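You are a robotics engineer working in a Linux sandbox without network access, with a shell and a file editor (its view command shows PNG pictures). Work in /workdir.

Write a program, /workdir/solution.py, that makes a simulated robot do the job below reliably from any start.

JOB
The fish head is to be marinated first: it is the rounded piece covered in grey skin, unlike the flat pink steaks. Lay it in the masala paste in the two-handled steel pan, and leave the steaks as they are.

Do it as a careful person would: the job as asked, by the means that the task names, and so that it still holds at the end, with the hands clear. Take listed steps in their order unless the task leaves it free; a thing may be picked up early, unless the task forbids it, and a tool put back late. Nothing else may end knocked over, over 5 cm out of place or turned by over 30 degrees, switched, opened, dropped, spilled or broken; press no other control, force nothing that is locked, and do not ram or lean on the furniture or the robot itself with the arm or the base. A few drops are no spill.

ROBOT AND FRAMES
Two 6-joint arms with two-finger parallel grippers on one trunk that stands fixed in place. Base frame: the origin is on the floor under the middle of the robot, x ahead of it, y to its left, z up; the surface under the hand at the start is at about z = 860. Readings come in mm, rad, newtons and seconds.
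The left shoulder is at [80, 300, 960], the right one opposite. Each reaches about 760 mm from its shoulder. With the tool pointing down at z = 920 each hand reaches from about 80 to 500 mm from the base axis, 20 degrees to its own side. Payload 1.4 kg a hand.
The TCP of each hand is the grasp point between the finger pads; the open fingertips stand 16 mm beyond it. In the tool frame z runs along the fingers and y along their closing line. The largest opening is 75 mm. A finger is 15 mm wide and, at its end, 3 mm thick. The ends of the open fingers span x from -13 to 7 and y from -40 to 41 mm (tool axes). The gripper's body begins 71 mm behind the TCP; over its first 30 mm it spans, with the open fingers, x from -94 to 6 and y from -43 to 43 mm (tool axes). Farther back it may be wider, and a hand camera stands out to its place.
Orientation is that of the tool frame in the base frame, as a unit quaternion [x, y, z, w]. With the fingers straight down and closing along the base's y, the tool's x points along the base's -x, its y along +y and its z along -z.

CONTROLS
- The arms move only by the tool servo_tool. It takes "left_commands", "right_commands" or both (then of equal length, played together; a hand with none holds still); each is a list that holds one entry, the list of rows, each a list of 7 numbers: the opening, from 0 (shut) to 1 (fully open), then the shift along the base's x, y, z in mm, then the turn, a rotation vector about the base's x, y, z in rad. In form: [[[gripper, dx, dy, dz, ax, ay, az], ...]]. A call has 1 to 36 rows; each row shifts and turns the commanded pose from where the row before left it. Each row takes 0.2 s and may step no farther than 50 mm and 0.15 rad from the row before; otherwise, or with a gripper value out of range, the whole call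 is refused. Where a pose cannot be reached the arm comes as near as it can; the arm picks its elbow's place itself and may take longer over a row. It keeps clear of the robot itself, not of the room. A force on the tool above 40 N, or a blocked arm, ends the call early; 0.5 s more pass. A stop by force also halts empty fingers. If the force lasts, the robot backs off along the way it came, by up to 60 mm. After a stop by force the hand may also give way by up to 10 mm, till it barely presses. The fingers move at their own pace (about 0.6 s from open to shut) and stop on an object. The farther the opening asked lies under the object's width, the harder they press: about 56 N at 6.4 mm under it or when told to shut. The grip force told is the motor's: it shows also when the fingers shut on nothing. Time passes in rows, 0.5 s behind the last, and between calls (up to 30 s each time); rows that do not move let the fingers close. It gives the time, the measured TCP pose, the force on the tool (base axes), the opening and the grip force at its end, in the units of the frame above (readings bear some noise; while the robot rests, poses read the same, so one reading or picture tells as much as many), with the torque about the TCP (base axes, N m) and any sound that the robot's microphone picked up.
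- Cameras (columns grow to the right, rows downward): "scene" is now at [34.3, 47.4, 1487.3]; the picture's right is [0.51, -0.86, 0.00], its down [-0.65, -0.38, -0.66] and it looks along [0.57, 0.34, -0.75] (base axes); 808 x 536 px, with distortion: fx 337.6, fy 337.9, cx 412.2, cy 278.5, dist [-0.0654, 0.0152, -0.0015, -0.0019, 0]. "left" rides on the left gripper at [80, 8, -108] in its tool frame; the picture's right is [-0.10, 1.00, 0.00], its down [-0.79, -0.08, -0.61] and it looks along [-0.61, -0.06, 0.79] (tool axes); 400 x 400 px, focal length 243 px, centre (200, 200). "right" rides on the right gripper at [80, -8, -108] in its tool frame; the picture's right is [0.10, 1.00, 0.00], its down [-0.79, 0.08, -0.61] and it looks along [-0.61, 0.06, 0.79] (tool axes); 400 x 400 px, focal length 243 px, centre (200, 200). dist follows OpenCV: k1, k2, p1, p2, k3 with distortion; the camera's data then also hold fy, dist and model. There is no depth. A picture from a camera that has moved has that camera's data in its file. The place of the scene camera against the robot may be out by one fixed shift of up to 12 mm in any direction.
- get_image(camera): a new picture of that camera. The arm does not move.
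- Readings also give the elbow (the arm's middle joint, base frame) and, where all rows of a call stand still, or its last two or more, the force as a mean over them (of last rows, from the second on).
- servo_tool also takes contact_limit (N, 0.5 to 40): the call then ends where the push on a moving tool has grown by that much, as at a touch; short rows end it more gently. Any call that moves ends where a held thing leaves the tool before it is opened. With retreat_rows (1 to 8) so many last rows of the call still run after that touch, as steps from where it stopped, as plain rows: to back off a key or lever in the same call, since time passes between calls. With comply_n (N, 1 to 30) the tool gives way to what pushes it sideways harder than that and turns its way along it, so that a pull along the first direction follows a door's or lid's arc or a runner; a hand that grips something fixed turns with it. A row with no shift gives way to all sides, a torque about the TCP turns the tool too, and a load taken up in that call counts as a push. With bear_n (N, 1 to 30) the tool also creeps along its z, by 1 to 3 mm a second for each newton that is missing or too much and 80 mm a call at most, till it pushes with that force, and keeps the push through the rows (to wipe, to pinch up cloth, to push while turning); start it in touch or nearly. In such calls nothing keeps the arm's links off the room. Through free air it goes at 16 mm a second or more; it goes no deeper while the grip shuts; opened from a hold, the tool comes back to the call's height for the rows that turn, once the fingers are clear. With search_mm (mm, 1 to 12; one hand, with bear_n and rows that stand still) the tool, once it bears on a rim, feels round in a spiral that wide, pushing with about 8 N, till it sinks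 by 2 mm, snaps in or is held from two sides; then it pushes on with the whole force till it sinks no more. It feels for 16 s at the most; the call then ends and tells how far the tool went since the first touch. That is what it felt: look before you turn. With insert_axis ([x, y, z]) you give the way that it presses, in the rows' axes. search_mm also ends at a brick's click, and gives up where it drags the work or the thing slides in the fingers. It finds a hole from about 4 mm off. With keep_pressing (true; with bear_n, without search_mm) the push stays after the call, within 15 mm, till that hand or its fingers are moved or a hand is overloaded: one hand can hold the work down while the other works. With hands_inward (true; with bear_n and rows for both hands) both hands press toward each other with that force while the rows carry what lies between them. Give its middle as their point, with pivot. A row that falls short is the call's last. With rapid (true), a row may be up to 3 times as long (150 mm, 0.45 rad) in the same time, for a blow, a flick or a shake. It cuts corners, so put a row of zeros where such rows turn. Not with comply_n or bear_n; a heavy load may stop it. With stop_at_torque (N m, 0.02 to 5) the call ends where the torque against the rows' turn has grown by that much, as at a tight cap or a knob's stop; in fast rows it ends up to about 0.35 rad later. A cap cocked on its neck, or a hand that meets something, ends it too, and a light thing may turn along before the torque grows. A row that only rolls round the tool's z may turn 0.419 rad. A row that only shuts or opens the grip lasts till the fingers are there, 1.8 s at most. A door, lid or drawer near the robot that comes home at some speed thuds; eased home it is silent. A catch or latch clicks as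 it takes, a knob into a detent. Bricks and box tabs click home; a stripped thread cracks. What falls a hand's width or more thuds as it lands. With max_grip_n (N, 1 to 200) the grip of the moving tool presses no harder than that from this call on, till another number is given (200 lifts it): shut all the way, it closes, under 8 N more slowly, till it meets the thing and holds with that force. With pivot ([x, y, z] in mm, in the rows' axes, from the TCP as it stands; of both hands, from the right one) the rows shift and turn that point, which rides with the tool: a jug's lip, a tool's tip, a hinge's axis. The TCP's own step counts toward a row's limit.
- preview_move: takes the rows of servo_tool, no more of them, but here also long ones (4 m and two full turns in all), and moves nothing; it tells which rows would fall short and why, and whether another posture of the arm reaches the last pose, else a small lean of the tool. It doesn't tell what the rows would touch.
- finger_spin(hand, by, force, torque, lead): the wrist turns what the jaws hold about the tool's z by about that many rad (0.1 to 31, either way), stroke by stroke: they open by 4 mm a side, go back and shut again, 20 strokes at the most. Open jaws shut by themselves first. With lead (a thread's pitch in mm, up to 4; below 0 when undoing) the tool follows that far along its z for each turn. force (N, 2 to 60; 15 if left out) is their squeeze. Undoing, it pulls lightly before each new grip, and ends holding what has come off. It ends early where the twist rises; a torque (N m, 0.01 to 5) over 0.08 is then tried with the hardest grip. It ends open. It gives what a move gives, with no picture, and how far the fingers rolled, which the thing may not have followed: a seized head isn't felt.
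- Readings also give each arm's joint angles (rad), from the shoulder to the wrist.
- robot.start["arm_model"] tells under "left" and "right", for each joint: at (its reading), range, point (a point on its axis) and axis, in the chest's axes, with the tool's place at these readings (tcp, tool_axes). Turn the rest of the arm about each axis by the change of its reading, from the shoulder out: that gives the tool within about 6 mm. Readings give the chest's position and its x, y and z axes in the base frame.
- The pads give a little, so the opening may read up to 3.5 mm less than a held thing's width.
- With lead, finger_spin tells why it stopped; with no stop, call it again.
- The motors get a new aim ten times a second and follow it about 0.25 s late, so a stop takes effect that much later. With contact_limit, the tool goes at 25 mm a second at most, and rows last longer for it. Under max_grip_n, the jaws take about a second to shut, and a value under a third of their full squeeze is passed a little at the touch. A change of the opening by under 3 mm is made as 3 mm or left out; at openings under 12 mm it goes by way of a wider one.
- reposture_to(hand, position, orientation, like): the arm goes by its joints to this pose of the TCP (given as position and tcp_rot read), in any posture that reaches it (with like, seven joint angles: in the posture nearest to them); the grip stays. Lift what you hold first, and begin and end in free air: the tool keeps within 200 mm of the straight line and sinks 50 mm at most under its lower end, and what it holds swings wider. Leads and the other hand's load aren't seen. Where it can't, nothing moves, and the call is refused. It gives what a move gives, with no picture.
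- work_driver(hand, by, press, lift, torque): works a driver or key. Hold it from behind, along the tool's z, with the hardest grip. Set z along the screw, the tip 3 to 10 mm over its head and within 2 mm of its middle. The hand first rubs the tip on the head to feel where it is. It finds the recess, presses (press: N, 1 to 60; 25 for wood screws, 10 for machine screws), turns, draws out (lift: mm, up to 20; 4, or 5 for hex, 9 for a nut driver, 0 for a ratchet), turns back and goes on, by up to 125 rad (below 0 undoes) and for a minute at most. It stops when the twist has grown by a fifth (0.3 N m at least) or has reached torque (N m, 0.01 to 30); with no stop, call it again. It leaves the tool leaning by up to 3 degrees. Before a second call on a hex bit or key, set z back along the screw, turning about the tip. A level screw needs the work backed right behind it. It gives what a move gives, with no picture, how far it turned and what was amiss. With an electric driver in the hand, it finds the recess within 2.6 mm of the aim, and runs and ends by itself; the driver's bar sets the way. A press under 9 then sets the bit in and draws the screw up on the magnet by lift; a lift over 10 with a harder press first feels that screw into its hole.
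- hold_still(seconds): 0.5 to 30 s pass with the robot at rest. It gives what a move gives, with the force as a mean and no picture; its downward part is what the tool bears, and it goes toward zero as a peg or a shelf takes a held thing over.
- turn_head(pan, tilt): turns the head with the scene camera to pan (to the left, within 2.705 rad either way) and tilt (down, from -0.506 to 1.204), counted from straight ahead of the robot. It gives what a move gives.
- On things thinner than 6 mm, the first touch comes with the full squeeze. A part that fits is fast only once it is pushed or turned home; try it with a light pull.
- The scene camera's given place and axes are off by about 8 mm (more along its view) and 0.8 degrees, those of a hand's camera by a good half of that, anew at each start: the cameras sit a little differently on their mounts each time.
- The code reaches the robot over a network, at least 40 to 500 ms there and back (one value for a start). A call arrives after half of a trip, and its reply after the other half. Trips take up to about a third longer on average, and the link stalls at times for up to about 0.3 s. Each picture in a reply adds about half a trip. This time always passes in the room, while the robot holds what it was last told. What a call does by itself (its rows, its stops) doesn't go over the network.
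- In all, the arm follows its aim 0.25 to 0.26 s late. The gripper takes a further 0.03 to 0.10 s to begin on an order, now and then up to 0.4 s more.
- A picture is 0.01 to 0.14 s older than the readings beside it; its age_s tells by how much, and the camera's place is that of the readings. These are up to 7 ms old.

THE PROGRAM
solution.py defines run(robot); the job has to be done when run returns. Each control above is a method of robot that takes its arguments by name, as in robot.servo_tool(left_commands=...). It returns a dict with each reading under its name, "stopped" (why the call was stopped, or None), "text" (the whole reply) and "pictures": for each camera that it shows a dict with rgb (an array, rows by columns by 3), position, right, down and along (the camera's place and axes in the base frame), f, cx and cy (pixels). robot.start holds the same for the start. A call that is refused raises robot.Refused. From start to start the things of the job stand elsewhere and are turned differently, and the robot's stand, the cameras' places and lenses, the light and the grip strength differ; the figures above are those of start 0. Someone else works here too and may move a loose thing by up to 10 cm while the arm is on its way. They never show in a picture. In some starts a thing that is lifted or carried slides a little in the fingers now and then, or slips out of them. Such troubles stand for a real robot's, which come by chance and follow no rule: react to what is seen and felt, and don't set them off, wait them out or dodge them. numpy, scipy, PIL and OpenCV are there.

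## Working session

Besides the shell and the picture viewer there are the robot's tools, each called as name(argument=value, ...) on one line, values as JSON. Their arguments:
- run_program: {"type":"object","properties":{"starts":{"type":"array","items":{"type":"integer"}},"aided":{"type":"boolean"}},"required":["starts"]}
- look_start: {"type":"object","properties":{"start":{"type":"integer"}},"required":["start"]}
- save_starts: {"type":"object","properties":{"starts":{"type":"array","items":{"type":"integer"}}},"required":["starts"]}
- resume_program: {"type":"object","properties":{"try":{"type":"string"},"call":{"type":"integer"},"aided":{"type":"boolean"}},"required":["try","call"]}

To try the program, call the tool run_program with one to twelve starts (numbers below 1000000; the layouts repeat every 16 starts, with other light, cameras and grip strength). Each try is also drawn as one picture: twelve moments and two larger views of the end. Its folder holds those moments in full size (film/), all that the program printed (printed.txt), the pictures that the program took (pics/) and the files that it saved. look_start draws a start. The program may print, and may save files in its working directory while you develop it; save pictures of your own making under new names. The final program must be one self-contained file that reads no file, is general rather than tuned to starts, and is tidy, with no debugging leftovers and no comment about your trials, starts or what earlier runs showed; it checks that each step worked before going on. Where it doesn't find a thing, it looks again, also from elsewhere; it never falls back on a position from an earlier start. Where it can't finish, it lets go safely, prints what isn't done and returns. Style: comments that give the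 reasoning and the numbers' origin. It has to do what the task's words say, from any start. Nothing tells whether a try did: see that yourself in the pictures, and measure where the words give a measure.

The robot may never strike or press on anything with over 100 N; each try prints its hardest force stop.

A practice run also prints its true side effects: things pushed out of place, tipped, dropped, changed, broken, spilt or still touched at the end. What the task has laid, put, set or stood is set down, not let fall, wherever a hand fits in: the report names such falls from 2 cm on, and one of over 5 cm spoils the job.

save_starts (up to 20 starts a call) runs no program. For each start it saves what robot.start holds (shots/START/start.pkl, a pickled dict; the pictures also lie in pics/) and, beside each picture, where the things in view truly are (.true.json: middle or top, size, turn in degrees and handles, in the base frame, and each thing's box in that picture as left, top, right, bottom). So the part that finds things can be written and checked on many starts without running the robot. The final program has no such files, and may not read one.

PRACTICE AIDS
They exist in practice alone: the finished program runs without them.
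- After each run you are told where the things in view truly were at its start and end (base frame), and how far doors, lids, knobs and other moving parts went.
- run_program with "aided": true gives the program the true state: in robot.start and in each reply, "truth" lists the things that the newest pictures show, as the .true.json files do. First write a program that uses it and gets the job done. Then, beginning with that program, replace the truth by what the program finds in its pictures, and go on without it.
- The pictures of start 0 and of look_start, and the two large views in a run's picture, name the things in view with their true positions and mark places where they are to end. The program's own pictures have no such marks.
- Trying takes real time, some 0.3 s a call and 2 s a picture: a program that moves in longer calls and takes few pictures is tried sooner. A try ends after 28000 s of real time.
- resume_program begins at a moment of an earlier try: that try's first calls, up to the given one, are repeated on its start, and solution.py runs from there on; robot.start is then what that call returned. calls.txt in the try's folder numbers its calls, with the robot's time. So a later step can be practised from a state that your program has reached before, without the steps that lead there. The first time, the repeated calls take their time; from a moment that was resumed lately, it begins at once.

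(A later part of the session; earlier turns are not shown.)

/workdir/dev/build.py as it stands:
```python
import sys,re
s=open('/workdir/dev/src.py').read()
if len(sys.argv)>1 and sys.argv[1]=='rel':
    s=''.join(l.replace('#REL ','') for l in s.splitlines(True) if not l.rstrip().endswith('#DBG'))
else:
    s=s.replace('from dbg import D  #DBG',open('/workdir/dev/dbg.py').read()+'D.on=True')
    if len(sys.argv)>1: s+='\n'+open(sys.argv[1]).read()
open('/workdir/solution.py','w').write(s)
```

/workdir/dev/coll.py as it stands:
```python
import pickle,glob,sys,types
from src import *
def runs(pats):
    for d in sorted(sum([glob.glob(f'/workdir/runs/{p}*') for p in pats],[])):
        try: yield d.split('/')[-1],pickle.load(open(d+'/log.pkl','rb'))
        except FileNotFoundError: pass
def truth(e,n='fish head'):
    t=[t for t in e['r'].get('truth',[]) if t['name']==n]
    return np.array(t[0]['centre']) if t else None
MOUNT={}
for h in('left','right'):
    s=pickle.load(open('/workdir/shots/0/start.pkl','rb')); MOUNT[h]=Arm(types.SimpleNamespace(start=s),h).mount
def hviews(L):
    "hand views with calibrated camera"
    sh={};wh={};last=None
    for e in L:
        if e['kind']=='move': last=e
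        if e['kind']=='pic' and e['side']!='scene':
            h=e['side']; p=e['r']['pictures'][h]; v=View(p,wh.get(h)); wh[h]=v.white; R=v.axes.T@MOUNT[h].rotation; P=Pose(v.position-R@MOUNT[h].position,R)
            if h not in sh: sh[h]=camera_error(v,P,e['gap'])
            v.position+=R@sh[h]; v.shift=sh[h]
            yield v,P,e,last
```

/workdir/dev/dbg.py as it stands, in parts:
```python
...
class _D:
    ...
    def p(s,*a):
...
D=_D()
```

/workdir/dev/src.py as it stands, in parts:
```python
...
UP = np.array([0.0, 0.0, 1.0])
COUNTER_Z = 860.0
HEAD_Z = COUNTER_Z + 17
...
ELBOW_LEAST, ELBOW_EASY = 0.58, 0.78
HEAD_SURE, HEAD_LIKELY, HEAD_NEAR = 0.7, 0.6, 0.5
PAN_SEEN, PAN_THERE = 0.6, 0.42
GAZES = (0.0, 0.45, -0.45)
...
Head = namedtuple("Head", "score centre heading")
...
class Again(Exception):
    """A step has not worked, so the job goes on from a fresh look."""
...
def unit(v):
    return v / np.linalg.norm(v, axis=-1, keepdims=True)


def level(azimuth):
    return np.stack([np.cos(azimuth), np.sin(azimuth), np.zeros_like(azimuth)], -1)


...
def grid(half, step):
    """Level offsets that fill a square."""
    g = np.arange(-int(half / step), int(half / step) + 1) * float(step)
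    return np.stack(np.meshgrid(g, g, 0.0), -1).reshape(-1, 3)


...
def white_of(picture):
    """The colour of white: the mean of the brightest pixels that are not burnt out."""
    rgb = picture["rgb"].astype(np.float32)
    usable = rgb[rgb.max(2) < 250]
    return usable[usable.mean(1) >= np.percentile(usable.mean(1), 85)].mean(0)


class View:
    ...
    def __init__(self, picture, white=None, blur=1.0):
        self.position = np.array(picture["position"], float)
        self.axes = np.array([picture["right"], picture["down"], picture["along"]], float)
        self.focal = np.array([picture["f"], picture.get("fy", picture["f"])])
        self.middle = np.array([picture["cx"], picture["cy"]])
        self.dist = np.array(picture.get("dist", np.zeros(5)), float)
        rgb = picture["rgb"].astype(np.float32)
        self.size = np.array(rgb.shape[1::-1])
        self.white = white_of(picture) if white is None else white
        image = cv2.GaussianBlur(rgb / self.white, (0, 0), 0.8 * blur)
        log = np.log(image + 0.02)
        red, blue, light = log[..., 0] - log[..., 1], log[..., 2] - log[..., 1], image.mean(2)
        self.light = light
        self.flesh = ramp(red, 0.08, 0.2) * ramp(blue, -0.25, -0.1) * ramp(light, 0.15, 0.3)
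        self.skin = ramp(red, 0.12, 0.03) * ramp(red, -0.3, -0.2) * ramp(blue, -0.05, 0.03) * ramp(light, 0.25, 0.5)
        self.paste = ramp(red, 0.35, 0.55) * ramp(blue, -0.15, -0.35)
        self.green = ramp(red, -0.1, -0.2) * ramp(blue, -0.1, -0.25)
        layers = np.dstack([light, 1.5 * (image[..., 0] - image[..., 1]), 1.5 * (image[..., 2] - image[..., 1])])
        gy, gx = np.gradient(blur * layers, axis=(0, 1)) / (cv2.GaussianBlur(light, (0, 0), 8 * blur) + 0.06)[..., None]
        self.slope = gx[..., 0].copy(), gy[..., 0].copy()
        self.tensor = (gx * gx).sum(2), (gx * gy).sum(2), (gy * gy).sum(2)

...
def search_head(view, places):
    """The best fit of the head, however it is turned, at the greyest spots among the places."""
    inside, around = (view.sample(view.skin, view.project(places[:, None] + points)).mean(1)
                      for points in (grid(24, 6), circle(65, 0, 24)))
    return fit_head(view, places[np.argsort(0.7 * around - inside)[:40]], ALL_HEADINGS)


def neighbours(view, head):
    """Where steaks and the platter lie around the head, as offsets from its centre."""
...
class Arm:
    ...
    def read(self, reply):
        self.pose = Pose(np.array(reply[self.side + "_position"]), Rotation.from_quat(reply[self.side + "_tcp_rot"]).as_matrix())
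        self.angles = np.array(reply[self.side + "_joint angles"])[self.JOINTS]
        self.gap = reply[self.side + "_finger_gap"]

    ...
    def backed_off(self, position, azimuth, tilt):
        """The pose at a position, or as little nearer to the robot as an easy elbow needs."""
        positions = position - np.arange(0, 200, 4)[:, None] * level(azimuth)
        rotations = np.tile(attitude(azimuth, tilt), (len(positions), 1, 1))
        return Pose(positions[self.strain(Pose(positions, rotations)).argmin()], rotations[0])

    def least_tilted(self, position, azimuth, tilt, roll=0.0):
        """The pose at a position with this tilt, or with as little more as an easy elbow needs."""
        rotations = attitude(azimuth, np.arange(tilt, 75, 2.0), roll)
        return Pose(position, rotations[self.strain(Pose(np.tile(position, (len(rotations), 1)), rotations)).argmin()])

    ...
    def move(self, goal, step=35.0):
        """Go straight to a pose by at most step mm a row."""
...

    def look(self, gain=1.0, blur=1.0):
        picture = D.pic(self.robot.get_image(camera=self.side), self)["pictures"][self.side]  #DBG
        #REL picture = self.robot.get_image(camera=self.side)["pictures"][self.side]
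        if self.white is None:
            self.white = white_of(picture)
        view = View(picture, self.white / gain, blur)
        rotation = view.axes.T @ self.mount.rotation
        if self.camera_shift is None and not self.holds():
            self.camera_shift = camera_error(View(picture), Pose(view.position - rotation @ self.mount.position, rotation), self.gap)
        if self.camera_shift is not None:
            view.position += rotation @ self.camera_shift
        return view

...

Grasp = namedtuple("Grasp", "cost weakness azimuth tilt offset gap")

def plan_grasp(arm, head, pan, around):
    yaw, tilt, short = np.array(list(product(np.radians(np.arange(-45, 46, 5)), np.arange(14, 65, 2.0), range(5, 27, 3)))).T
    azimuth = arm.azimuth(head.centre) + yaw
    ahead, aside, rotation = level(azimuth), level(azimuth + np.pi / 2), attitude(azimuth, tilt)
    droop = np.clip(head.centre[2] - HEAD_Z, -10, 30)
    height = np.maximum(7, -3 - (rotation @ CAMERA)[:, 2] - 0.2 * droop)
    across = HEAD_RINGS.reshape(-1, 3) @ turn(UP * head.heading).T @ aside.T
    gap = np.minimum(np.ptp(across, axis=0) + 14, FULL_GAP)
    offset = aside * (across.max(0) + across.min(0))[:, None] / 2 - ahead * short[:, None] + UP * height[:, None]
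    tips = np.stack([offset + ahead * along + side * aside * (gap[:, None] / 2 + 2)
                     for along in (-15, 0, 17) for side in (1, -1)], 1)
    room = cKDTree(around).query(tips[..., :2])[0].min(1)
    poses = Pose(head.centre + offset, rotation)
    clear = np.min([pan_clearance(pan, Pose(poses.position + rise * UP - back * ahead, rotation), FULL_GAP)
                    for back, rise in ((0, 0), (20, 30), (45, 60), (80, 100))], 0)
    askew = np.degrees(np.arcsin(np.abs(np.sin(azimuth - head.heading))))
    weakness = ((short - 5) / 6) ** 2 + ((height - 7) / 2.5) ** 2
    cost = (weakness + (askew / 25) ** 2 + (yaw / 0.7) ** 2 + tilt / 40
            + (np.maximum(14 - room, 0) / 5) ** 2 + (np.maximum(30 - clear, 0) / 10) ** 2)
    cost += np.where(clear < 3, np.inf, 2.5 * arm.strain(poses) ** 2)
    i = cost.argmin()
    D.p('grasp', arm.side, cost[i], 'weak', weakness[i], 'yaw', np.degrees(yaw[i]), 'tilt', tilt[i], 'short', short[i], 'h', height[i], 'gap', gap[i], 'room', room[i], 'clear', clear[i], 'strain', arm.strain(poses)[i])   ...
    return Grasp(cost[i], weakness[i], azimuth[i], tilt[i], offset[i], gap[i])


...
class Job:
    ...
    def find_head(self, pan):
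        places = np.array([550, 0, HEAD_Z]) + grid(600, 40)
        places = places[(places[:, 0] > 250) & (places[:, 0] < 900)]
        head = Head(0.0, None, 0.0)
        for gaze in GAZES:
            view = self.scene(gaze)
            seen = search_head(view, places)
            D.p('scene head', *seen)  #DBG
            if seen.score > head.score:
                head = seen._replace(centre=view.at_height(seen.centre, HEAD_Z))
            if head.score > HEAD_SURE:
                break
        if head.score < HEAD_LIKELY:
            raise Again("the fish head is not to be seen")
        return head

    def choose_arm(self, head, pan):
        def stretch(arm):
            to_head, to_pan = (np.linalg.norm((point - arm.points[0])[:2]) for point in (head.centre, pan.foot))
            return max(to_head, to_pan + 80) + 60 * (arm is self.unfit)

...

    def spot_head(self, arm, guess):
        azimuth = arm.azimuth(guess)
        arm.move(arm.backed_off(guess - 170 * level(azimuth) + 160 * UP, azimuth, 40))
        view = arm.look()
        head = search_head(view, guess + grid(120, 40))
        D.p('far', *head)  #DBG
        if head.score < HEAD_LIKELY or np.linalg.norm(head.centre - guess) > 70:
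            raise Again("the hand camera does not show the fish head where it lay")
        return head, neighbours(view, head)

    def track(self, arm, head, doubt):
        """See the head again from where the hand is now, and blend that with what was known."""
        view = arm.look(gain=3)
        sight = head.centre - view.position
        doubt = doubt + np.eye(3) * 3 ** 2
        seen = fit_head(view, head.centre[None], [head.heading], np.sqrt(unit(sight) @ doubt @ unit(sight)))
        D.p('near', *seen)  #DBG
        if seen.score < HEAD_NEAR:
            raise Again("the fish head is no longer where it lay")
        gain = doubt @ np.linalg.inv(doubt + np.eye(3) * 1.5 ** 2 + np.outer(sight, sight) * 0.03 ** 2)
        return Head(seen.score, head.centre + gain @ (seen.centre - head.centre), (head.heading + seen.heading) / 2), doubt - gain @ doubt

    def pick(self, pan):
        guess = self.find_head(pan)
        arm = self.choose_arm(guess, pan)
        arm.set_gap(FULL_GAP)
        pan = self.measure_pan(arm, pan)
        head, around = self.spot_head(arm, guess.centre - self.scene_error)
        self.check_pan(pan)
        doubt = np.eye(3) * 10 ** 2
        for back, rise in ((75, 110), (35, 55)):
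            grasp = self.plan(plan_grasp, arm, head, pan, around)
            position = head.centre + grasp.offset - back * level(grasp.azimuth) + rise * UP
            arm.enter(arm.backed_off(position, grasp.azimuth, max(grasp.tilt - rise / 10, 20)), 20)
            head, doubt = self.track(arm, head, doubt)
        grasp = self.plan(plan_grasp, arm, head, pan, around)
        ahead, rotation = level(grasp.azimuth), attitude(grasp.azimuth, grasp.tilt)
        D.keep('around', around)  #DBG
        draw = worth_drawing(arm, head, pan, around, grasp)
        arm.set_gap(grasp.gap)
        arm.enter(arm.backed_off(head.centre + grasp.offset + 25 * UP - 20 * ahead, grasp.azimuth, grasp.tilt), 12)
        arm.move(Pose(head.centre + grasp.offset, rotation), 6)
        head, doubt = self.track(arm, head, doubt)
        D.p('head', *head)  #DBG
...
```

```bash
cd /workdir/dev; cp src.py src_v2.py; python - <<'E'
s=open('src.py').read()
def rep(a,b):
    global s
    assert s.count(a)==1,(a,s.count(a)); s=s.replace(a,b)
rep("HEAD_SURE, HEAD_LIKELY, HEAD_NEAR = 0.7, 0.6, 0.5","HEAD_SURE, HEAD_LIKELY, HEAD_NEAR = 0.7, 0.62, 0.55")
rep("""        self.white = white_of(picture) if white is None else white
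        image = cv2.GaussianBlur(rgb / self.white, (0, 0), 0.8 * blur)""","""        image = cv2.GaussianBlur(rgb / (white_of(picture) if white is None else white), (0, 0), 0.8 * blur)""")
rep("""    cost = (weakness + (askew / 25) ** 2 + (yaw / 0.7) ** 2 + tilt / 40
""","""    facing = np.arctan2(-arm.aim.rotation[0, 1], arm.aim.rotation[1, 1])
    cost = (weakness + (askew / 25) ** 2 + yaw ** 2 + (azimuth - facing) ** 2 + tilt / 40
""")
rep("""        head = Head(0.0, None, 0.0)
        for gaze in GAZES:""","""        head = Head(HEAD_LIKELY, behind(pan), 0.0)
        for gaze in GAZES:""")
rep("""        if head.score < HEAD_LIKELY:
            raise Again("the fish head is not to be seen")
        return head
""","""        return head.centre
""")
rep("""for point in (head.centre, pan.foot))""","""for point in (head, pan.foot))""")
rep("""    def spot_head(self, arm, guess):
        azimuth = arm.azimuth(guess)
        arm.move(arm.backed_off(guess - 170 * level(azimuth) + 160 * UP, azimuth, 40))
        view = arm.look()
        head = search_head(view, guess + grid(120, 40))
        D.p('far', *head)  #DBG
        if head.score < HEAD_LIKELY or np.linalg.norm(head.centre - guess) > 70:
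            raise Again("the hand camera does not show the fish head where it lay")
        return head, neighbours(view, head)
""","""    def spot_head(self, arm, guess, pan):
        for place, back, tilt in ((guess, 170, 40), (guess, 70, 15), (behind(pan), 50, 5)):
            azimuth = arm.azimuth(place)
            arm.move(arm.least_tilted(place - back * level(azimuth) + 160 * UP, azimuth, tilt))
            view = arm.look()
            head = search_head(view, place + grid(120, 40))
            D.p('far', *head)  #DBG
            if head.score > HEAD_LIKELY:
                return head, neighbours(view, head)
        raise Again("the fish head is not to be seen")
""")
rep("arm.move(arm.least_tilted(place - back * level(azimuth) + 160 * UP, azimuth, tilt))","arm.move(arm.backed_off(place - back * level(azimuth) + 160 * UP, azimuth, tilt))")
rep("head, around = self.spot_head(arm, guess.centre - self.scene_error)","head, around = self.spot_head(arm, guess - self.scene_error, pan)")
rep("def look(self, gain=1.0, blur=1.0):","def look(self, gain=1.0, blur=2.0):")
rep("view = arm.look(gain=3)","view = arm.look(gain=1.7)")
rep("""    def track(self, arm, head, doubt):""","""    def track(self, arm, head, doubt, needed=True):""")
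rep("""        if seen.score < HEAD_NEAR:
            raise Again("the fish head is no longer where it lay")
""","""        if seen.score < HEAD_NEAR:
            if seen.score < needed:
                raise Again("the fish head is no longer where it lay")
            return head, doubt
""")
rep("needed=True","needed=HEAD_NEAR")
rep("""        head, doubt = self.track(arm, head, doubt)
        D.p('head'""","""        head, doubt = self.track(arm, head, doubt, needed=0.3)
        D.p('head'""")
rep("""Grasp = namedtuple("Grasp",""","""def behind(pan):
    \"\"\"Where the pan's wall would hide the head from the robot.\"\"\"
    return pan.foot + 150 * unit(pan.foot * [1, 1, 0]) + (HEAD_Z - COUNTER_Z) * UP


Grasp = namedtuple("Grasp",""")
open('src.py','w').write(s)
E
sed -i 's/wh\[h\]=v.white;/wh[h]=v.white=wh.get(h,white_of(p));/' coll.py; python build.py; python -c "import sys; sys.path.insert(0,'..'); import solution"
```

```text
(no output)
```

run_program(starts=[1000,1001,1002,1003,1004,1005,1006,1007,1008,1009,1010,1011])

```text
start 1000: the program ran to its end; ended at 81 s after 49 calls; force stops 0; side effects: none; picture: runs/017_start1000/film.png
truly, at the start (base frame, mm): fish head middle [707.0, 55.0, 877.0]; kadai top [453.0, -42.0, 864.0], turned 0.0 degrees; mustard cup middle [652.0, -351.0, 885.0], turned -90.0 degrees; kadai pan middle [453.0, -42.0, 907.0], turned 0.0 degrees; garam masala cup middle [635.0, -458.0, 885.0], turned -90.0 degrees; round spice box middle [674.0, -409.0, 890.0], turned -90.0 degrees; coriander cup middle [713.0, -361.0, 885.0], turned -90.0 degrees; black pepper cup middle [696.0, -467.0, 884.0], turned -90.0 degrees; top counter unit drawer middle [521.0, 585.0, 736.0], slid to 0.0 (shut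 0.0, open 475.0); turmeric cup middle [735.0, -419.0, 885.0], turned -90.0 degrees; spice spoon middle [737.0, -431.0, 907.0], turned -110.0 degrees; semolina plate middle [715.0, 480.0, 873.0], turned -90.0 degrees; bag of flour middle [511.0, 134.0, 568.0], turned -90.0 degrees; spice box lid middle [626.0, -651.0, 874.0], turned -90.0 degrees; blue work mat middle [784.0, -133.0, 861.0], turned -90.0 degrees; second counter unit drawer middle [521.0, 585.0, 591.0], slid to 0.0 (shut 0.0, open 475.0)
truly, at the end (base frame, mm): fish head middle [445.0, -42.0, 878.0]; kadai top [453.0, -42.0, 864.0], turned 0.0 degrees; cumin cup middle [613.0, -399.0, 885.0], turned -90.0 degrees; kadai pan middle [453.0, -42.0, 907.0], turned 0.0 degrees; mustard cup middle [652.0, -351.0, 885.0], turned -90.0 degrees; garam masala cup middle [635.0, -458.0, 885.0], turned -90.0 degrees; chilli cup middle [674.0, -409.0, 885.0], turned -90.0 degrees; round spice box middle [674.0, -409.0, 890.0], turned -90.0 degrees; coriander cup middle [713.0, -361.0, 885.0], turned -90.0 degrees; top counter unit drawer middle [521.0, 585.0, 736.0], slid to 0.0 (shut 0.0, open 475.0); black pepper cup middle [696.0, -467.0, 884.0], turned -90.0 degrees
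truly, parts that move: top counter unit drawer slides from 0 (shut) to 475 (open) mm: 0 at the start, 0 to 0 on the way, 0 at the end; second counter unit drawer slides from 0 (shut) to 475 (open) mm: 0 at the start, 0 to 0 on the way, 0 at the end; left stove knob turns from 0 (shut) to 170 (open) degrees: 0 at the start, 0 to 0 on the way, 0 at the end; right stove knob turns from 0 (shut) to 170 (open) degrees: 0 at the start, 0 to 0 on the way, 0 at the end
Done: the fish head lies in the paste.

start 1001: the program ran to its end; ended at 93 s after 50 calls; force stops 0; side effects: none; picture: runs/017_start1001/film.png
truly, at the start (base frame, mm): fish head middle [707.0, 55.0, 877.0]; kadai top [440.0, 8.0, 864.0], turned -175.0 degrees; cumin cup middle [613.0, -399.0, 885.0], turned -90.0 degrees; mustard cup middle [652.0, -351.0, 885.0], turned -90.0 degrees; garam masala cup middle [635.0, -458.0, 885.0], turned -90.0 degrees; kadai pan middle [440.0, 8.0, 907.0], turned -175.0 degrees; chilli cup middle [674.0, -409.0, 885.0], turned -90.0 degrees; round spice box middle [674.0, -409.0, 890.0], turned -90.0 degrees; coriander cup middle [713.0, -361.0, 885.0], turned -90.0 degrees; black pepper cup middle [696.0, -467.0, 884.0], turned -90.0 degrees; top counter unit drawer middle [521.0, 585.0, 736.0], slid to 0.0 (shut 0.0, open 475.0); turmeric cup middle [735.0, -419.0, 885.0], turned -90.0 degrees; spice spoon middle [737.0, -431.0, 907.0], turned -110.0 degrees; semolina plate middle [715.0, 480.0, 873.0], turned -90.0 degrees; bag of flour middle [511.0, 134.0, 568.0], turned -90.0 degrees; spice box lid middle [626.0, -651.0, 874.0], turned -90.0 degrees
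truly, at the end (base frame, mm): fish head middle [441.0, 9.0, 878.0]; kadai top [440.0, 8.0, 864.0], turned -175.0 degrees; cumin cup middle [613.0, -399.0, 885.0], turned -90.0 degrees; kadai pan middle [440.0, 8.0, 907.0], turned -175.0 degrees; mustard cup middle [652.0, -351.0, 885.0], turned -90.0 degrees; garam masala cup middle [635.0, -458.0, 885.0], turned -90.0 degrees; chilli cup middle [674.0, -409.0, 885.0], turned -90.0 degrees; round spice box middle [674.0, -409.0, 890.0], turned -90.0 degrees; coriander cup middle [713.0, -361.0, 885.0], turned -90.0 degrees; top counter unit drawer middle [521.0, 585.0, 736.0], slid to 0.0 (shut 0.0, open 475.0); black pepper cup middle [696.0, -467.0, 884.0], turned -90.0 degrees
truly, parts that move: top counter unit drawer slides from 0 (shut) to 475 (open) mm: 0 at the start, 0 to 0 on the way, 0 at the end; left stove knob turns from 0 (shut) to 170 (open) degrees: 0 at the start, 0 to 0 on the way, 0 at the end; right stove knob turns from 0 (shut) to 170 (open) degrees: 0 at the start, 0 to 0 on the way, 0 at the end
Done: the fish head lies in the paste.

start 1002: the program ran to its end; ended at 82 s after 46 calls; force stops 0; side effects: none; picture: runs/017_start1002/film.png
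truly, at the start (base frame, mm): fish head middle [707.0, 55.0, 877.0]; kadai top [451.0, -142.0, 864.0], turned -3.0 degrees; kadai pan middle [451.0, -142.0, 907.0], turned -3.0 degrees; cumin cup middle [613.0, -399.0, 885.0], turned -90.0 degrees; top counter unit drawer middle [521.0, 585.0, 736.0], slid to 0.0 (shut 0.0, open 475.0); mustard cup middle [652.0, -351.0, 885.0], turned -90.0 degrees; semolina plate middle [715.0, 480.0, 873.0], turned -90.0 degrees; garam masala cup middle [635.0, -458.0, 885.0], turned -90.0 degrees; chilli cup middle [674.0, -409.0, 885.0], turned -90.0 degrees; round spice box middle [674.0, -409.0, 890.0], turned -90.0 degrees; bag of flour middle [511.0, 134.0, 568.0], turned -90.0 degrees; coriander cup middle [713.0, -361.0, 885.0], turned -90.0 degrees; black pepper cup middle [696.0, -467.0, 884.0], turned -90.0 degrees; second counter unit drawer middle [521.0, 585.0, 591.0], slid to 0.0 (shut 0.0, open 475.0); green leaf platter middle [822.0, 186.0, 874.0], turned -90.0 degrees; turmeric cup middle [735.0, -419.0, 885.0], turned -90.0 degrees
truly, at the end (base frame, mm): fish head middle [450.0, -133.0, 878.0]; kadai top [451.0, -142.0, 864.0], turned -3.0 degrees; kadai pan middle [451.0, -142.0, 907.0], turned -3.0 degrees; cumin cup middle [613.0, -399.0, 885.0], turned -90.0 degrees; mustard cup middle [652.0, -351.0, 885.0], turned -90.0 degrees; garam masala cup middle [635.0, -458.0, 885.0], turned -90.0 degrees; chilli cup middle [674.0, -409.0, 885.0], turned -90.0 degrees; round spice box middle [674.0, -409.0, 890.0], turned -90.0 degrees; coriander cup middle [713.0, -361.0, 885.0], turned -90.0 degrees; top counter unit drawer middle [521.0, 585.0, 736.0], slid to 0.0 (shut 0.0, open 475.0); black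 pepper cup middle [696.0, -467.0, 884.0], turned -90.0 degrees
truly, parts that move: top counter unit drawer slides from 0 (shut) to 475 (open) mm: 0 at the start, 0 to 0 on the way, 0 at the end; second counter unit drawer slides from 0 (shut) to 475 (open) mm: 0 at the start, 0 to 0 on the way, 0 at the end; left stove knob turns from 0 (shut) to 170 (open) degrees: 0 at the start, 0 to 0 on the way, 0 at the end; right stove knob turns from 0 (shut) to 170 (open) degrees: 0 at the start, 0 to 0 on the way, 0 at the end
Done: the fish head lies in the paste.

start 1003: the program ran to its end; ended at 83 s after 48 calls; force stops 0; side effects: none; picture: runs/017_start1003/film.png
truly, at the start (base frame, mm): fish head middle [707.0, 55.0, 877.0]; kadai top [394.0, -107.0, 864.0], turned 162.0 degrees; kadai pan middle [394.0, -107.0, 907.0], turned 162.0 degrees; mustard cup middle [652.0, -351.0, 885.0], turned -90.0 degrees; garam masala cup middle [635.0, -458.0, 885.0], turned -90.0 degrees; chilli cup middle [674.0, -409.0, 885.0], turned -90.0 degrees; round spice box middle [674.0, -409.0, 890.0], turned -90.0 degrees; coriander cup middle [713.0, -361.0, 885.0], turned -90.0 degrees; black pepper cup middle [696.0, -467.0, 884.0], turned -90.0 degrees; top counter unit drawer middle [521.0, 585.0, 736.0], slid to 0.0 (shut 0.0, open 475.0); turmeric cup middle [735.0, -419.0, 885.0], turned -90.0 degrees; spice spoon middle [737.0, -431.0, 907.0], turned -110.0 degrees; semolina plate middle [715.0, 480.0, 873.0], turned -90.0 degrees; bag of flour middle [511.0, 134.0, 568.0], turned -90.0 degrees; spice box lid middle [626.0, -651.0, 874.0], turned -90.0 degrees; blue work mat middle [784.0, -133.0, 861.0], turned -90.0 degrees
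truly, at the end (base frame, mm): fish head middle [392.0, -111.0, 878.0]; kadai top [394.0, -107.0, 864.0], turned 162.0 degrees; kadai pan middle [394.0, -107.0, 907.0], turned 162.0 degrees; cumin cup middle [613.0, -399.0, 885.0], turned -90.0 degrees; mustard cup middle [652.0, -351.0, 885.0], turned -90.0 degrees; garam masala cup middle [635.0, -458.0, 885.0], turned -90.0 degrees; chilli cup middle [674.0, -409.0, 885.0], turned -90.0 degrees; round spice box middle [674.0, -409.0, 890.0], turned -90.0 degrees; top counter unit drawer middle [521.0, 585.0, 736.0], slid to 0.0 (shut 0.0, open 475.0); coriander cup middle [713.0, -361.0, 885.0], turned -90.0 degrees; black pepper cup middle [696.0, -467.0, 884.0], turned -90.0 degrees
truly, parts that move: top counter unit drawer slides from 0 (shut) to 475 (open) mm: 0 at the start, 0 to 0 on the way, 0 at the end; left stove knob turns from 0 (shut) to 170 (open) degrees: 0 at the start, 0 to 0 on the way, 0 at the end; right stove knob turns from 0 (shut) to 170 (open) degrees: 0 at the start, 0 to 0 on the way, 0 at the end
Done: the fish head lies in the paste.

start 1004: the program ran to its end; ended at 84 s after 47 calls; force stops 0; side effects: none; picture: runs/017_start1004/film.png
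truly, at the start (base frame, mm): fish head middle [707.0, 55.0, 877.0]; kadai top [423.0, -53.0, 864.0], turned 179.0 degrees; kadai pan middle [423.0, -53.0, 907.0], turned 179.0 degrees; mustard cup middle [652.0, -351.0, 885.0], turned -90.0 degrees; garam masala cup middle [635.0, -458.0, 885.0], turned -90.0 degrees; round spice box middle [674.0, -409.0, 890.0], turned -90.0 degrees; coriander cup middle [713.0, -361.0, 885.0], turned -90.0 degrees; black pepper cup middle [696.0, -467.0, 884.0], turned -90.0 degrees; top counter unit drawer middle [521.0, 585.0, 736.0], slid to 0.0 (shut 0.0, open 475.0); spice spoon middle [737.0, -431.0, 907.0], turned -110.0 degrees; semolina plate middle [715.0, 480.0, 873.0], turned -90.0 degrees; bag of flour middle [511.0, 134.0, 568.0], turned -90.0 degrees; blue work mat middle [784.0, -133.0, 861.0], turned -90.0 degrees; second counter unit drawer middle [521.0, 585.0, 591.0], slid to 0.0 (shut 0.0, open 475.0); green leaf platter middle [822.0, 186.0, 874.0], turned -90.0 degrees
truly, at the end (base frame, mm): fish head middle [424.0, -51.0, 878.0]; kadai top [423.0, -53.0, 864.0], turned 179.0 degrees; kadai pan middle [423.0, -53.0, 907.0], turned 179.0 degrees; cumin cup middle [613.0, -399.0, 885.0], turned -90.0 degrees; mustard cup middle [652.0, -351.0, 885.0], turned -90.0 degrees; garam masala cup middle [635.0, -458.0, 885.0], turned -90.0 degrees; chilli cup middle [674.0, -409.0, 885.0], turned -90.0 degrees; round spice box middle [674.0, -409.0, 890.0], turned -90.0 degrees; coriander cup middle [713.0, -361.0, 885.0], turned -90.0 degrees; top counter unit drawer middle [521.0, 585.0, 736.0], slid to 0.0 (shut 0.0, open 475.0); black pepper cup middle [696.0, -467.0, 884.0], turned -90.0 degrees
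truly, parts that move: top counter unit drawer slides from 0 (shut) to 475 (open) mm: 0 at the start, 0 to 0 on the way, 0 at the end; second counter unit drawer slides from 0 (shut) to 475 (open) mm: 0 at the start, 0 to 0 on the way, 0 at the end; left stove knob turns from 0 (shut) to 170 (open) degrees: 0 at the start, 0 to 0 on the way, 0 at the end
Done: the fish head lies in the paste.

start 1005: the program ran to its end; ended at 140 s after 82 calls; force stops 0; side effects: none; picture: runs/017_start1005/film.png
truly, at the start (base frame, mm): fish head middle [757.0, 105.0, 877.0]; kadai top [452.0, 64.0, 864.0], turned 22.0 degrees; kadai pan middle [452.0, 64.0, 907.0], turned 22.0 degrees; cumin cup middle [663.0, -349.0, 885.0], turned -90.0 degrees; mustard cup middle [702.0, -301.0, 885.0], turned -90.0 degrees; chilli cup middle [724.0, -359.0, 885.0], turned -90.0 degrees; round spice box middle [724.0, -359.0, 890.0], turned -90.0 degrees; coriander cup middle [763.0, -311.0, 885.0], turned -90.0 degrees; black pepper cup middle [746.0, -417.0, 884.0], turned -90.0 degrees; bag of flour middle [561.0, 184.0, 568.0], turned -90.0 degrees; turmeric cup middle [785.0, -369.0, 885.0], turned -90.0 degrees; spice spoon middle [787.0, -381.0, 907.0], turned -110.0 degrees; top counter unit drawer middle [571.0, 635.0, 736.0], slid to 0.0 (shut 0.0, open 475.0); spice box lid middle [676.0, -601.0, 874.0], turned -90.0 degrees; semolina plate middle [765.0, 530.0, 873.0], turned -90.0 degrees
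truly, at the end (base frame, mm): fish head middle [444.0, 63.0, 878.0]; kadai top [452.0, 64.0, 864.0], turned 22.0 degrees; kadai pan middle [452.0, 64.0, 907.0], turned 22.0 degrees; cumin cup middle [663.0, -349.0, 885.0], turned -90.0 degrees; garam masala cup middle [685.0, -408.0, 885.0], turned -90.0 degrees; mustard cup middle [702.0, -301.0, 885.0], turned -90.0 degrees
truly, parts that move: top counter unit drawer slides from 0 (shut) to 475 (open) mm: 0 at the start, 0 to 0 on the way, 0 at the end; left stove knob turns from 0 (shut) to 170 (open) degrees: 0 at the start, 0 to 0 on the way, 0 at the end; right stove knob turns from 0 (shut) to 170 (open) degrees: 0 at the start, 0 to 0 on the way, 0 at the end; left counter cupboard door turns from 0 (shut) to 108 (open) degrees: 0 at the start, 0 to 0 on the way, 0 at the end
Looking again: the fish head lay too far off for a full grip and has been drawn nearer.
Done: the fish head lies in the paste.

start 1006: the program ran to its end; ended at 83 s after 47 calls; force stops 0; side effects: none; picture: runs/017_start1006/film.png
truly, at the start (base frame, mm): fish head middle [707.0, 55.0, 877.0]; kadai top [448.0, 36.0, 864.0], turned 179.0 degrees; kadai pan middle [448.0, 36.0, 907.0], turned 179.0 degrees; cumin cup middle [613.0, -399.0, 885.0], turned -90.0 degrees; top counter unit drawer middle [521.0, 585.0, 736.0], slid to 0.0 (shut 0.0, open 475.0); mustard cup middle [652.0, -351.0, 885.0], turned -90.0 degrees; semolina plate middle [715.0, 480.0, 873.0], turned -90.0 degrees; garam masala cup middle [635.0, -458.0, 885.0], turned -90.0 degrees; chilli cup middle [674.0, -409.0, 885.0], turned -90.0 degrees; round spice box middle [674.0, -409.0, 890.0], turned -90.0 degrees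; bag of flour middle [511.0, 134.0, 568.0], turned -90.0 degrees; coriander cup middle [713.0, -361.0, 885.0], turned -90.0 degrees; second counter unit drawer middle [521.0, 585.0, 591.0], slid to 0.0 (shut 0.0, open 475.0); black pepper cup middle [696.0, -467.0, 884.0], turned -90.0 degrees; green leaf platter middle [822.0, 186.0, 874.0], turned -90.0 degrees; turmeric cup middle [735.0, -419.0, 885.0], turned -90.0 degrees
truly, at the end (base frame, mm): fish head middle [449.0, 35.0, 878.0]; kadai top [448.0, 36.0, 864.0], turned 179.0 degrees; kadai pan middle [448.0, 36.0, 907.0], turned 179.0 degrees; cumin cup middle [613.0, -399.0, 885.0], turned -90.0 degrees; mustard cup middle [652.0, -351.0, 885.0], turned -90.0 degrees; garam masala cup middle [635.0, -458.0, 885.0], turned -90.0 degrees; chilli cup middle [674.0, -409.0, 885.0], turned -90.0 degrees; round spice box middle [674.0, -409.0, 890.0], turned -90.0 degrees; coriander cup middle [713.0, -361.0, 885.0], turned -90.0 degrees; top counter unit drawer middle [521.0, 585.0, 736.0], slid to 0.0 (shut 0.0, open 475.0); black pepper cup middle [696.0, -467.0, 884.0], turned -90.0 degrees
truly, parts that move: top counter unit drawer slides from 0 (shut) to 475 (open) mm: 0 at the start, 0 to 0 on the way, 0 at the end; second counter unit drawer slides from 0 (shut) to 475 (open) mm: 0 at the start, 0 to 0 on the way, 0 at the end; left stove knob turns from 0 (shut) to 170 (open) degrees: 0 at the start, 0 to 0 on the way, 0 at the end
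Done: the fish head lies in the paste.

start 1007: the program ran to its end; ended at 91 s after 48 calls; force stops 0; side effects: none; picture: runs/017_start1007/film.png
truly, at the start (base frame, mm): fish head middle [707.0, 55.0, 877.0]; kadai top [412.0, -70.0, 864.0], turned -179.0 degrees; kadai pan middle [412.0, -70.0, 907.0], turned -179.0 degrees; mustard cup middle [652.0, -351.0, 885.0], turned -90.0 degrees; garam masala cup middle [635.0, -458.0, 885.0], turned -90.0 degrees; round spice box middle [674.0, -409.0, 890.0], turned -90.0 degrees; coriander cup middle [713.0, -361.0, 885.0], turned -90.0 degrees; black pepper cup middle [696.0, -467.0, 884.0], turned -90.0 degrees; top counter unit drawer middle [521.0, 585.0, 736.0], slid to 0.0 (shut 0.0, open 475.0); semolina plate middle [715.0, 480.0, 873.0], turned -90.0 degrees; spice spoon middle [737.0, -431.0, 907.0], turned -110.0 degrees; bag of flour middle [511.0, 134.0, 568.0], turned -90.0 degrees; spice box lid middle [626.0, -651.0, 874.0], turned -90.0 degrees; blue work mat middle [784.0, -133.0, 861.0], turned -90.0 degrees; second counter unit drawer middle [521.0, 585.0, 591.0], slid to 0.0 (shut 0.0, open 475.0); green leaf platter middle [822.0, 186.0, 874.0], turned -90.0 degrees
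truly, at the end (base frame, mm): fish head middle [409.0, -68.0, 878.0]; kadai top [412.0, -70.0, 864.0], turned -179.0 degrees; kadai pan middle [412.0, -70.0, 907.0], turned -179.0 degrees; cumin cup middle [613.0, -399.0, 885.0], turned -90.0 degrees; mustard cup middle [652.0, -351.0, 885.0], turned -90.0 degrees; garam masala cup middle [635.0, -458.0, 885.0], turned -90.0 degrees; chilli cup middle [674.0, -409.0, 885.0], turned -90.0 degrees; round spice box middle [674.0, -409.0, 890.0], turned -90.0 degrees; coriander cup middle [713.0, -361.0, 885.0], turned -90.0 degrees; top counter unit drawer middle [521.0, 585.0, 736.0], slid to 0.0 (shut 0.0, open 475.0); black pepper cup middle [696.0, -467.0, 884.0], turned -90.0 degrees
truly, parts that move: top counter unit drawer slides from 0 (shut) to 475 (open) mm: 0 at the start, 0 to 0 on the way, 0 at the end; second counter unit drawer slides from 0 (shut) to 475 (open) mm: 0 at the start, 0 to 0 on the way, 0 at the end; left stove knob turns from 0 (shut) to 170 (open) degrees: 0 at the start, 0 to 0 on the way, 0 at the end; right stove knob turns from 0 (shut) to 170 (open) degrees: 0 at the start, 0 to 0 on the way, 0 at the end
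Done: the fish head lies in the paste.

start 1008: the program ran to its end; ended at 79 s after 47 calls; force stops 0; side effects: none; picture: runs/017_start1008/film.png
truly, at the start (base frame, mm): fish head middle [707.0, 55.0, 877.0]; kadai top [440.0, 8.0, 864.0], turned -176.0 degrees; mustard cup middle [652.0, -351.0, 885.0], turned -90.0 degrees; garam masala cup middle [635.0, -458.0, 885.0], turned -90.0 degrees; kadai pan middle [440.0, 8.0, 907.0], turned -176.0 degrees; round spice box middle [674.0, -409.0, 890.0], turned -90.0 degrees; coriander cup middle [713.0, -361.0, 885.0], turned -90.0 degrees; top counter unit drawer middle [521.0, 585.0, 736.0], slid to 0.0 (shut 0.0, open 475.0); turmeric cup middle [735.0, -419.0, 885.0], turned -90.0 degrees; spice spoon middle [737.0, -431.0, 907.0], turned -110.0 degrees; semolina plate middle [715.0, 480.0, 873.0], turned -90.0 degrees; bag of flour middle [511.0, 134.0, 568.0], turned -90.0 degrees; spice box lid middle [626.0, -651.0, 874.0], turned -90.0 degrees; blue work mat middle [784.0, -133.0, 861.0], turned -90.0 degrees; second counter unit drawer middle [521.0, 585.0, 591.0], slid to 0.0 (shut 0.0, open 475.0); green leaf platter middle [822.0, 186.0, 874.0], turned -90.0 degrees
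truly, at the end (base frame, mm): fish head middle [441.0, 11.0, 878.0]; kadai top [440.0, 8.0, 864.0], turned -176.0 degrees; cumin cup middle [613.0, -399.0, 885.0], turned -90.0 degrees; kadai pan middle [440.0, 8.0, 907.0], turned -176.0 degrees; mustard cup middle [652.0, -351.0, 885.0], turned -90.0 degrees; garam masala cup middle [635.0, -458.0, 885.0], turned -90.0 degrees; chilli cup middle [674.0, -409.0, 885.0], turned -90.0 degrees; round spice box middle [674.0, -409.0, 890.0], turned -90.0 degrees; coriander cup middle [713.0, -361.0, 885.0], turned -90.0 degrees; top counter unit drawer middle [521.0, 585.0, 736.0], slid to 0.0 (shut 0.0, open 475.0); black pepper cup middle [696.0, -467.0, 884.0], turned -90.0 degrees
truly, parts that move: top counter unit drawer slides from 0 (shut) to 475 (open) mm: 0 at the start, 0 to 0 on the way, 0 at the end; second counter unit drawer slides from 0 (shut) to 475 (open) mm: 0 at the start, 0 to 0 on the way, 0 at the end; left stove knob turns from 0 (shut) to 170 (open) degrees: 0 at the start, 0 to 0 on the way, 0 at the end
Done: the fish head lies in the paste.

start 1009: the program ran to its end; ended at 81 s after 47 calls; force stops 0; side effects: none; picture: runs/017_start1009/film.png
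truly, at the start (base frame, mm): fish head middle [707.0, -145.0, 877.0]; kadai top [384.0, -183.0, 864.0], turned 3.0 degrees; kadai pan middle [384.0, -183.0, 907.0], turned 3.0 degrees; top counter unit drawer middle [521.0, 385.0, 736.0], slid to 0.0 (shut 0.0, open 475.0); large fish steak middle [748.0, -203.0, 871.0]; blue work mat middle [784.0, -333.0, 861.0], turned -90.0 degrees; large fish steak middle [789.0, -275.0, 872.0]; steel chopping board middle [787.0, -200.0, 862.0], turned -90.0 degrees; semolina plate middle [715.0, 280.0, 873.0], turned -90.0 degrees; medium fish steak middle [822.0, -220.0, 871.0]; scrap of fish skin middle [812.0, -186.0, 865.0]; second counter unit drawer middle [521.0, 385.0, 591.0], slid to 0.0 (shut 0.0, open 475.0); small fish steak middle [806.0, -145.0, 873.0]; round spice box middle [674.0, -609.0, 890.0], turned -90.0 degrees; teaspoon middle [690.0, 485.0, 867.0], turned -5.0 degrees; medium fish steak middle [875.0, -178.0, 873.0]
truly, at the end (base frame, mm): fish head middle [371.0, -190.0, 878.0]; kadai top [384.0, -183.0, 864.0], turned 3.0 degrees; kadai pan middle [384.0, -183.0, 907.0], turned 3.0 degrees; top counter unit drawer middle [521.0, 385.0, 736.0], slid to 0.0 (shut 0.0, open 475.0); cumin cup middle [613.0, -599.0, 885.0], turned -90.0 degrees; mustard cup middle [652.0, -551.0, 885.0], turned -90.0 degrees; semolina plate middle [715.0, 280.0, 873.0], turned -90.0 degrees
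truly, parts that move: top counter unit drawer slides from 0 (shut) to 475 (open) mm: 0 at the start, 0 to 0 on the way, 0 at the end; second counter unit drawer slides from 0 (shut) to 475 (open) mm: 0 at the start, 0 to 0 on the way, 0 at the end; left stove knob turns from 0 (shut) to 170 (open) degrees: 0 at the start, 0 to 0 on the way, 0 at the end; right stove knob turns from 0 (shut) to 170 (open) degrees: 0 at the start, 0 to 0 on the way, 0 at the end; left counter cupboard door turns from 0 (shut) to 108 (open) degrees: 0 at the start, 0 to 0 on the way, 0 at the end
Done: the fish head lies in the paste.

start 1010: the program ran to its end; ended at 99 s after 48 calls; force stops 0; side effects: none; picture: runs/017_start1010/film.png
truly, at the start (base frame, mm): fish head middle [707.0, 55.0, 877.0]; kadai top [406.0, -161.0, 864.0], turned 75.0 degrees; cumin cup middle [613.0, -399.0, 885.0], turned -90.0 degrees; kadai pan middle [406.0, -161.0, 907.0], turned 75.0 degrees; chilli cup middle [674.0, -409.0, 885.0], turned -90.0 degrees; round spice box middle [674.0, -409.0, 890.0], turned -90.0 degrees; garam masala cup middle [635.0, -458.0, 885.0], turned -90.0 degrees; coriander cup middle [713.0, -361.0, 885.0], turned -90.0 degrees; black pepper cup middle [696.0, -467.0, 884.0], turned -90.0 degrees; turmeric cup middle [735.0, -419.0, 885.0], turned -90.0 degrees; spice spoon middle [737.0, -431.0, 907.0], turned -110.0 degrees; blue work mat middle [784.0, -133.0, 861.0], turned -90.0 degrees; top counter unit drawer middle [521.0, 585.0, 736.0], slid to 0.0 (shut 0.0, open 475.0); semolina plate middle [715.0, 480.0, 873.0], turned -90.0 degrees; large fish steak middle [789.0, -75.0, 872.0]; spice box lid middle [626.0, -651.0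, 874.0], turned -90.0 degrees
truly, at the end (base frame, mm): fish head middle [409.0, -158.0, 878.0]; kadai top [406.0, -161.0, 864.0], turned 75.0 degrees; kadai pan middle [406.0, -161.0, 907.0], turned 75.0 degrees; cumin cup middle [613.0, -399.0, 885.0], turned -90.0 degrees; mustard cup middle [652.0, -351.0, 885.0], turned -90.0 degrees; garam masala cup middle [635.0, -458.0, 885.0], turned -90.0 degrees; chilli cup middle [674.0, -409.0, 885.0], turned -90.0 degrees; round spice box middle [674.0, -409.0, 890.0], turned -90.0 degrees; coriander cup middle [713.0, -361.0, 885.0], turned -90.0 degrees; black pepper cup middle [696.0, -467.0, 884.0], turned -90.0 degrees; top counter unit drawer middle [521.0, 585.0, 736.0], slid to 0.0 (shut 0.0, open 475.0)
truly, parts that move: top counter unit drawer slides from 0 (shut) to 475 (open) mm: 0 at the start, 0 to 0 on the way, 0 at the end; left stove knob turns from 0 (shut) to 170 (open) degrees: 0 at the start, 0 to 0 on the way, 0 at the end; right stove knob turns from 0 (shut) to 170 (open) degrees: 0 at the start, 0 to 0 on the way, 0 at the end
Done: the fish head lies in the paste.

start 1011: the program ran to its end; ended at 94 s after 45 calls; force stops 0; side effects: none; picture: runs/017_start1011/film.png
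truly, at the start (base frame, mm): fish head middle [707.0, 105.0, 877.0]; kadai top [404.0, -133.0, 864.0], turned -14.0 degrees; mustard cup middle [652.0, -301.0, 885.0], turned -90.0 degrees; garam masala cup middle [635.0, -408.0, 885.0], turned -90.0 degrees; chilli cup middle [674.0, -359.0, 885.0], turned -90.0 degrees; round spice box middle [674.0, -359.0, 890.0], turned -90.0 degrees; kadai pan middle [404.0, -133.0, 907.0], turned -14.0 degrees; coriander cup middle [713.0, -311.0, 885.0], turned -90.0 degrees; black pepper cup middle [696.0, -417.0, 884.0], turned -90.0 degrees; turmeric cup middle [735.0, -369.0, 885.0], turned -90.0 degrees; spice spoon middle [737.0, -381.0, 907.0], turned -110.0 degrees; spice box lid middle [626.0, -601.0, 874.0], turned -90.0 degrees; tomato middle [843.0, -371.0, 890.0]; blue work mat middle [784.0, -83.0, 861.0], turned -90.0 degrees; bag of flour middle [511.0, 184.0, 568.0], turned -90.0 degrees; clear bottle middle [804.0, -534.0, 941.0], turned -90.0 degrees
truly, at the end (base frame, mm): fish head middle [403.0, -138.0, 878.0]; kadai top [404.0, -133.0, 864.0], turned -14.0 degrees; kadai pan middle [404.0, -133.0, 907.0], turned -14.0 degrees; cumin cup middle [613.0, -349.0, 885.0], turned -90.0 degrees; garam masala cup middle [635.0, -408.0, 885.0], turned -90.0 degrees; mustard cup middle [652.0, -301.0, 885.0], turned -90.0 degrees; chilli cup middle [674.0, -359.0, 885.0], turned -90.0 degrees; round spice box middle [674.0, -359.0, 890.0], turned -90.0 degrees; black pepper cup middle [696.0, -417.0, 884.0], turned -90.0 degrees; coriander cup middle [713.0, -311.0, 885.0], turned -90.0 degrees; spice box lid middle [626.0, -601.0, 874.0], turned -90.0 degrees
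truly, parts that move: left stove knob turns from 0 (shut) to 170 (open) degrees: 0 at the start, 0 to 0 on the way, 0 at the end
Done: the fish head lies in the paste.
```

```bash
cd /workdir; python dev/sumr.py 017 | cut -c1-260
```

```text
017_start1000 sc 0.91 far 0.90[702 46 908] near 0.86 0.87 0.73 | left 3.10 weak 0.02 yaw -5 tilt 60 short 5 h 7.31 gap 63 room 11 clear 62 strain 0
     miss [0.4 -0.1 -0.5] [-0.3 0.6 1.9] ez 22 el 0.79 gaps 35 35 35 there 0.55 hp 0.90 cov 3.60 2946  
017_start1001 sc 0.89 far 0.90[705 59 884] near 0.81 0.80 0.66 | left 3.82 weak 0.25 yaw -10 tilt 58 short 8 h 7 gap 66 room 11 clear 43 strain 0
     miss [1.0 1.3 2.5] [-1.0 0.6 -1.6] ez 21 el 0.80 gaps 36 36 36 there 0.70 hp 0.96 cov 0.00 2873  
017_start1002 sc 0.89 far 0.89[710 52 908] near 0.80 0.82 0.58 | left 4.78 weak 0.43 yaw -10 tilt 60 short 8 h 8.06 gap 66 room 8.60 clear 139 strain 0
     miss [-0.4 -0.2 -0.1] [0.9 -1.4 -0.9] ez 21 el 0.74 gaps 39 36 36 there 0.63 hp 0.88 cov 0.05 3023  
017_start1003 sc 0.85 far 0.84[704 53 883] near 0.78 0.81 0.68 | left 3.55 weak 0.25 yaw -10 tilt 56 short 8 h 7 gap 64 room 10 clear 141 strain 0.13
     miss [1.7 0.3 1.0] [-1.6 1.0 -0.7] ez 18 el 0.72 gaps 36 36 36 there 0.61 hp 0.95 cov 0.00 2669  
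017_start1004 sc 0.90 far 0.87[704 63 877] near 0.80 0.81 0.59 | left 3.67 weak 0.25 yaw -10 tilt 56 short 8 h 7 gap 65 room 10 clear 85 strain 0.03
     miss [0.0 -0.1 -0.7] [-0.4 0.5 -2.4] ez 18 el 0.73 gaps 35 35 35 there 0.64 hp 0.99 cov 0.00 2618  
017_start1005 sc 0.86 0.90 far 0.83[751 109 876] 0.79[725 114 876] near 0.81 0.72 0.66 0.75 0.76 0.59 | left 2.50 weak 0.05 yaw -10 tilt 58 short 5 h 7.56 gap 63 room 17 clear 38 strain 0.12
     miss [2.8 -0.6 0.2] [-0.4 0.5 -1.3] [-1.1 1.3 -1.8] ez 14 el 0.58 gaps 33 33 33 there 0.63 hp 0.93 0.93 cov 3.18 3.41 3318  Looking again: the fish head lay too far off for a full grip and has been drawn nearer.
017_start1006 sc 0.84 far 0.88[705 59 887] near 0.82 0.83 0.63 | left 5.47 weak 1 yaw -10 tilt 56 short 11 h 7 gap 65 room 10 clear 20 strain 0
     miss [0.9 0.2 -2.1] [-0.2 -0.5 -1.5] ez 19 el 0.77 gaps 35 35 35 there 0.69 hp 0.92 cov 0.00 2678  
017_start1007 sc 0.89 far 0.91[703 54 894] near 0.84 0.86 0.53 | left 4.37 weak 0.25 yaw -15 tilt 58 short 8 h 7 gap 67 room 9.52 clear 127 strain 0
     miss [0.1 0.2 -2.5] [-0.2 0.4 -0.9] ez 19 el 0.79 gaps 35 35 35 there 0.61 hp 0.96 cov 0.00 2677  
017_start1008 sc 0.87 far 0.91[703 60 899] near 0.82 0.85 0.65 | left 4.23 weak 1 yaw -5 tilt 56 short 11 h 7 gap 63 room 10 clear 30 strain 0
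     miss [-0.3 -0.9 -1.2] [0.8 0.4 -1.6] ez 16 el 0.76 gaps 37 37 37 there 0.69 hp 0.93 cov 0.00 2756  
017_start1009 sc 0.83 far 1.02[706 -146 893] near 0.89 0.88 0.77 | right 6.75 weak 0 yaw -35 tilt 58 short 5 h 7 gap 63 room 4.40 clear 42 strain 0.28
     miss [-0.4 -0.3 1.4] [1.1 0.0 -1.9] ez 17 el 0.70 gaps 38 38 38 there 0.77 hp 0.92 cov 0.00 3210  
017_start1010 sc 0.80 far 0.86[707 64 870] near 0.80 0.66 0.65 | left 5.28 weak 1 yaw -15 tilt 56 short 11 h 7 gap 66 room 9.28 clear 179 strain 0.25
     miss [0.0 0.1 -1.3] [-1.2 0.8 -1.4] ez 19 el 0.68 gaps 36 35 35 there 0.65 hp 1.00 cov 0.00 2654  
017_start1011 sc 0.87 far 0.85[704 100 892] near 0.79 0.83 0.69 | left 3.19 weak 0.25 yaw -10 tilt 54 short 8 h 7 gap 63 room 11 clear 180 strain 0
     miss [1.2 -0.3 -1.5] [0.1 -1.5 1.6] ez 16 el 0.77 gaps 36 36 36 there 0.63 hp 0.95 cov 0.00 2696  
```

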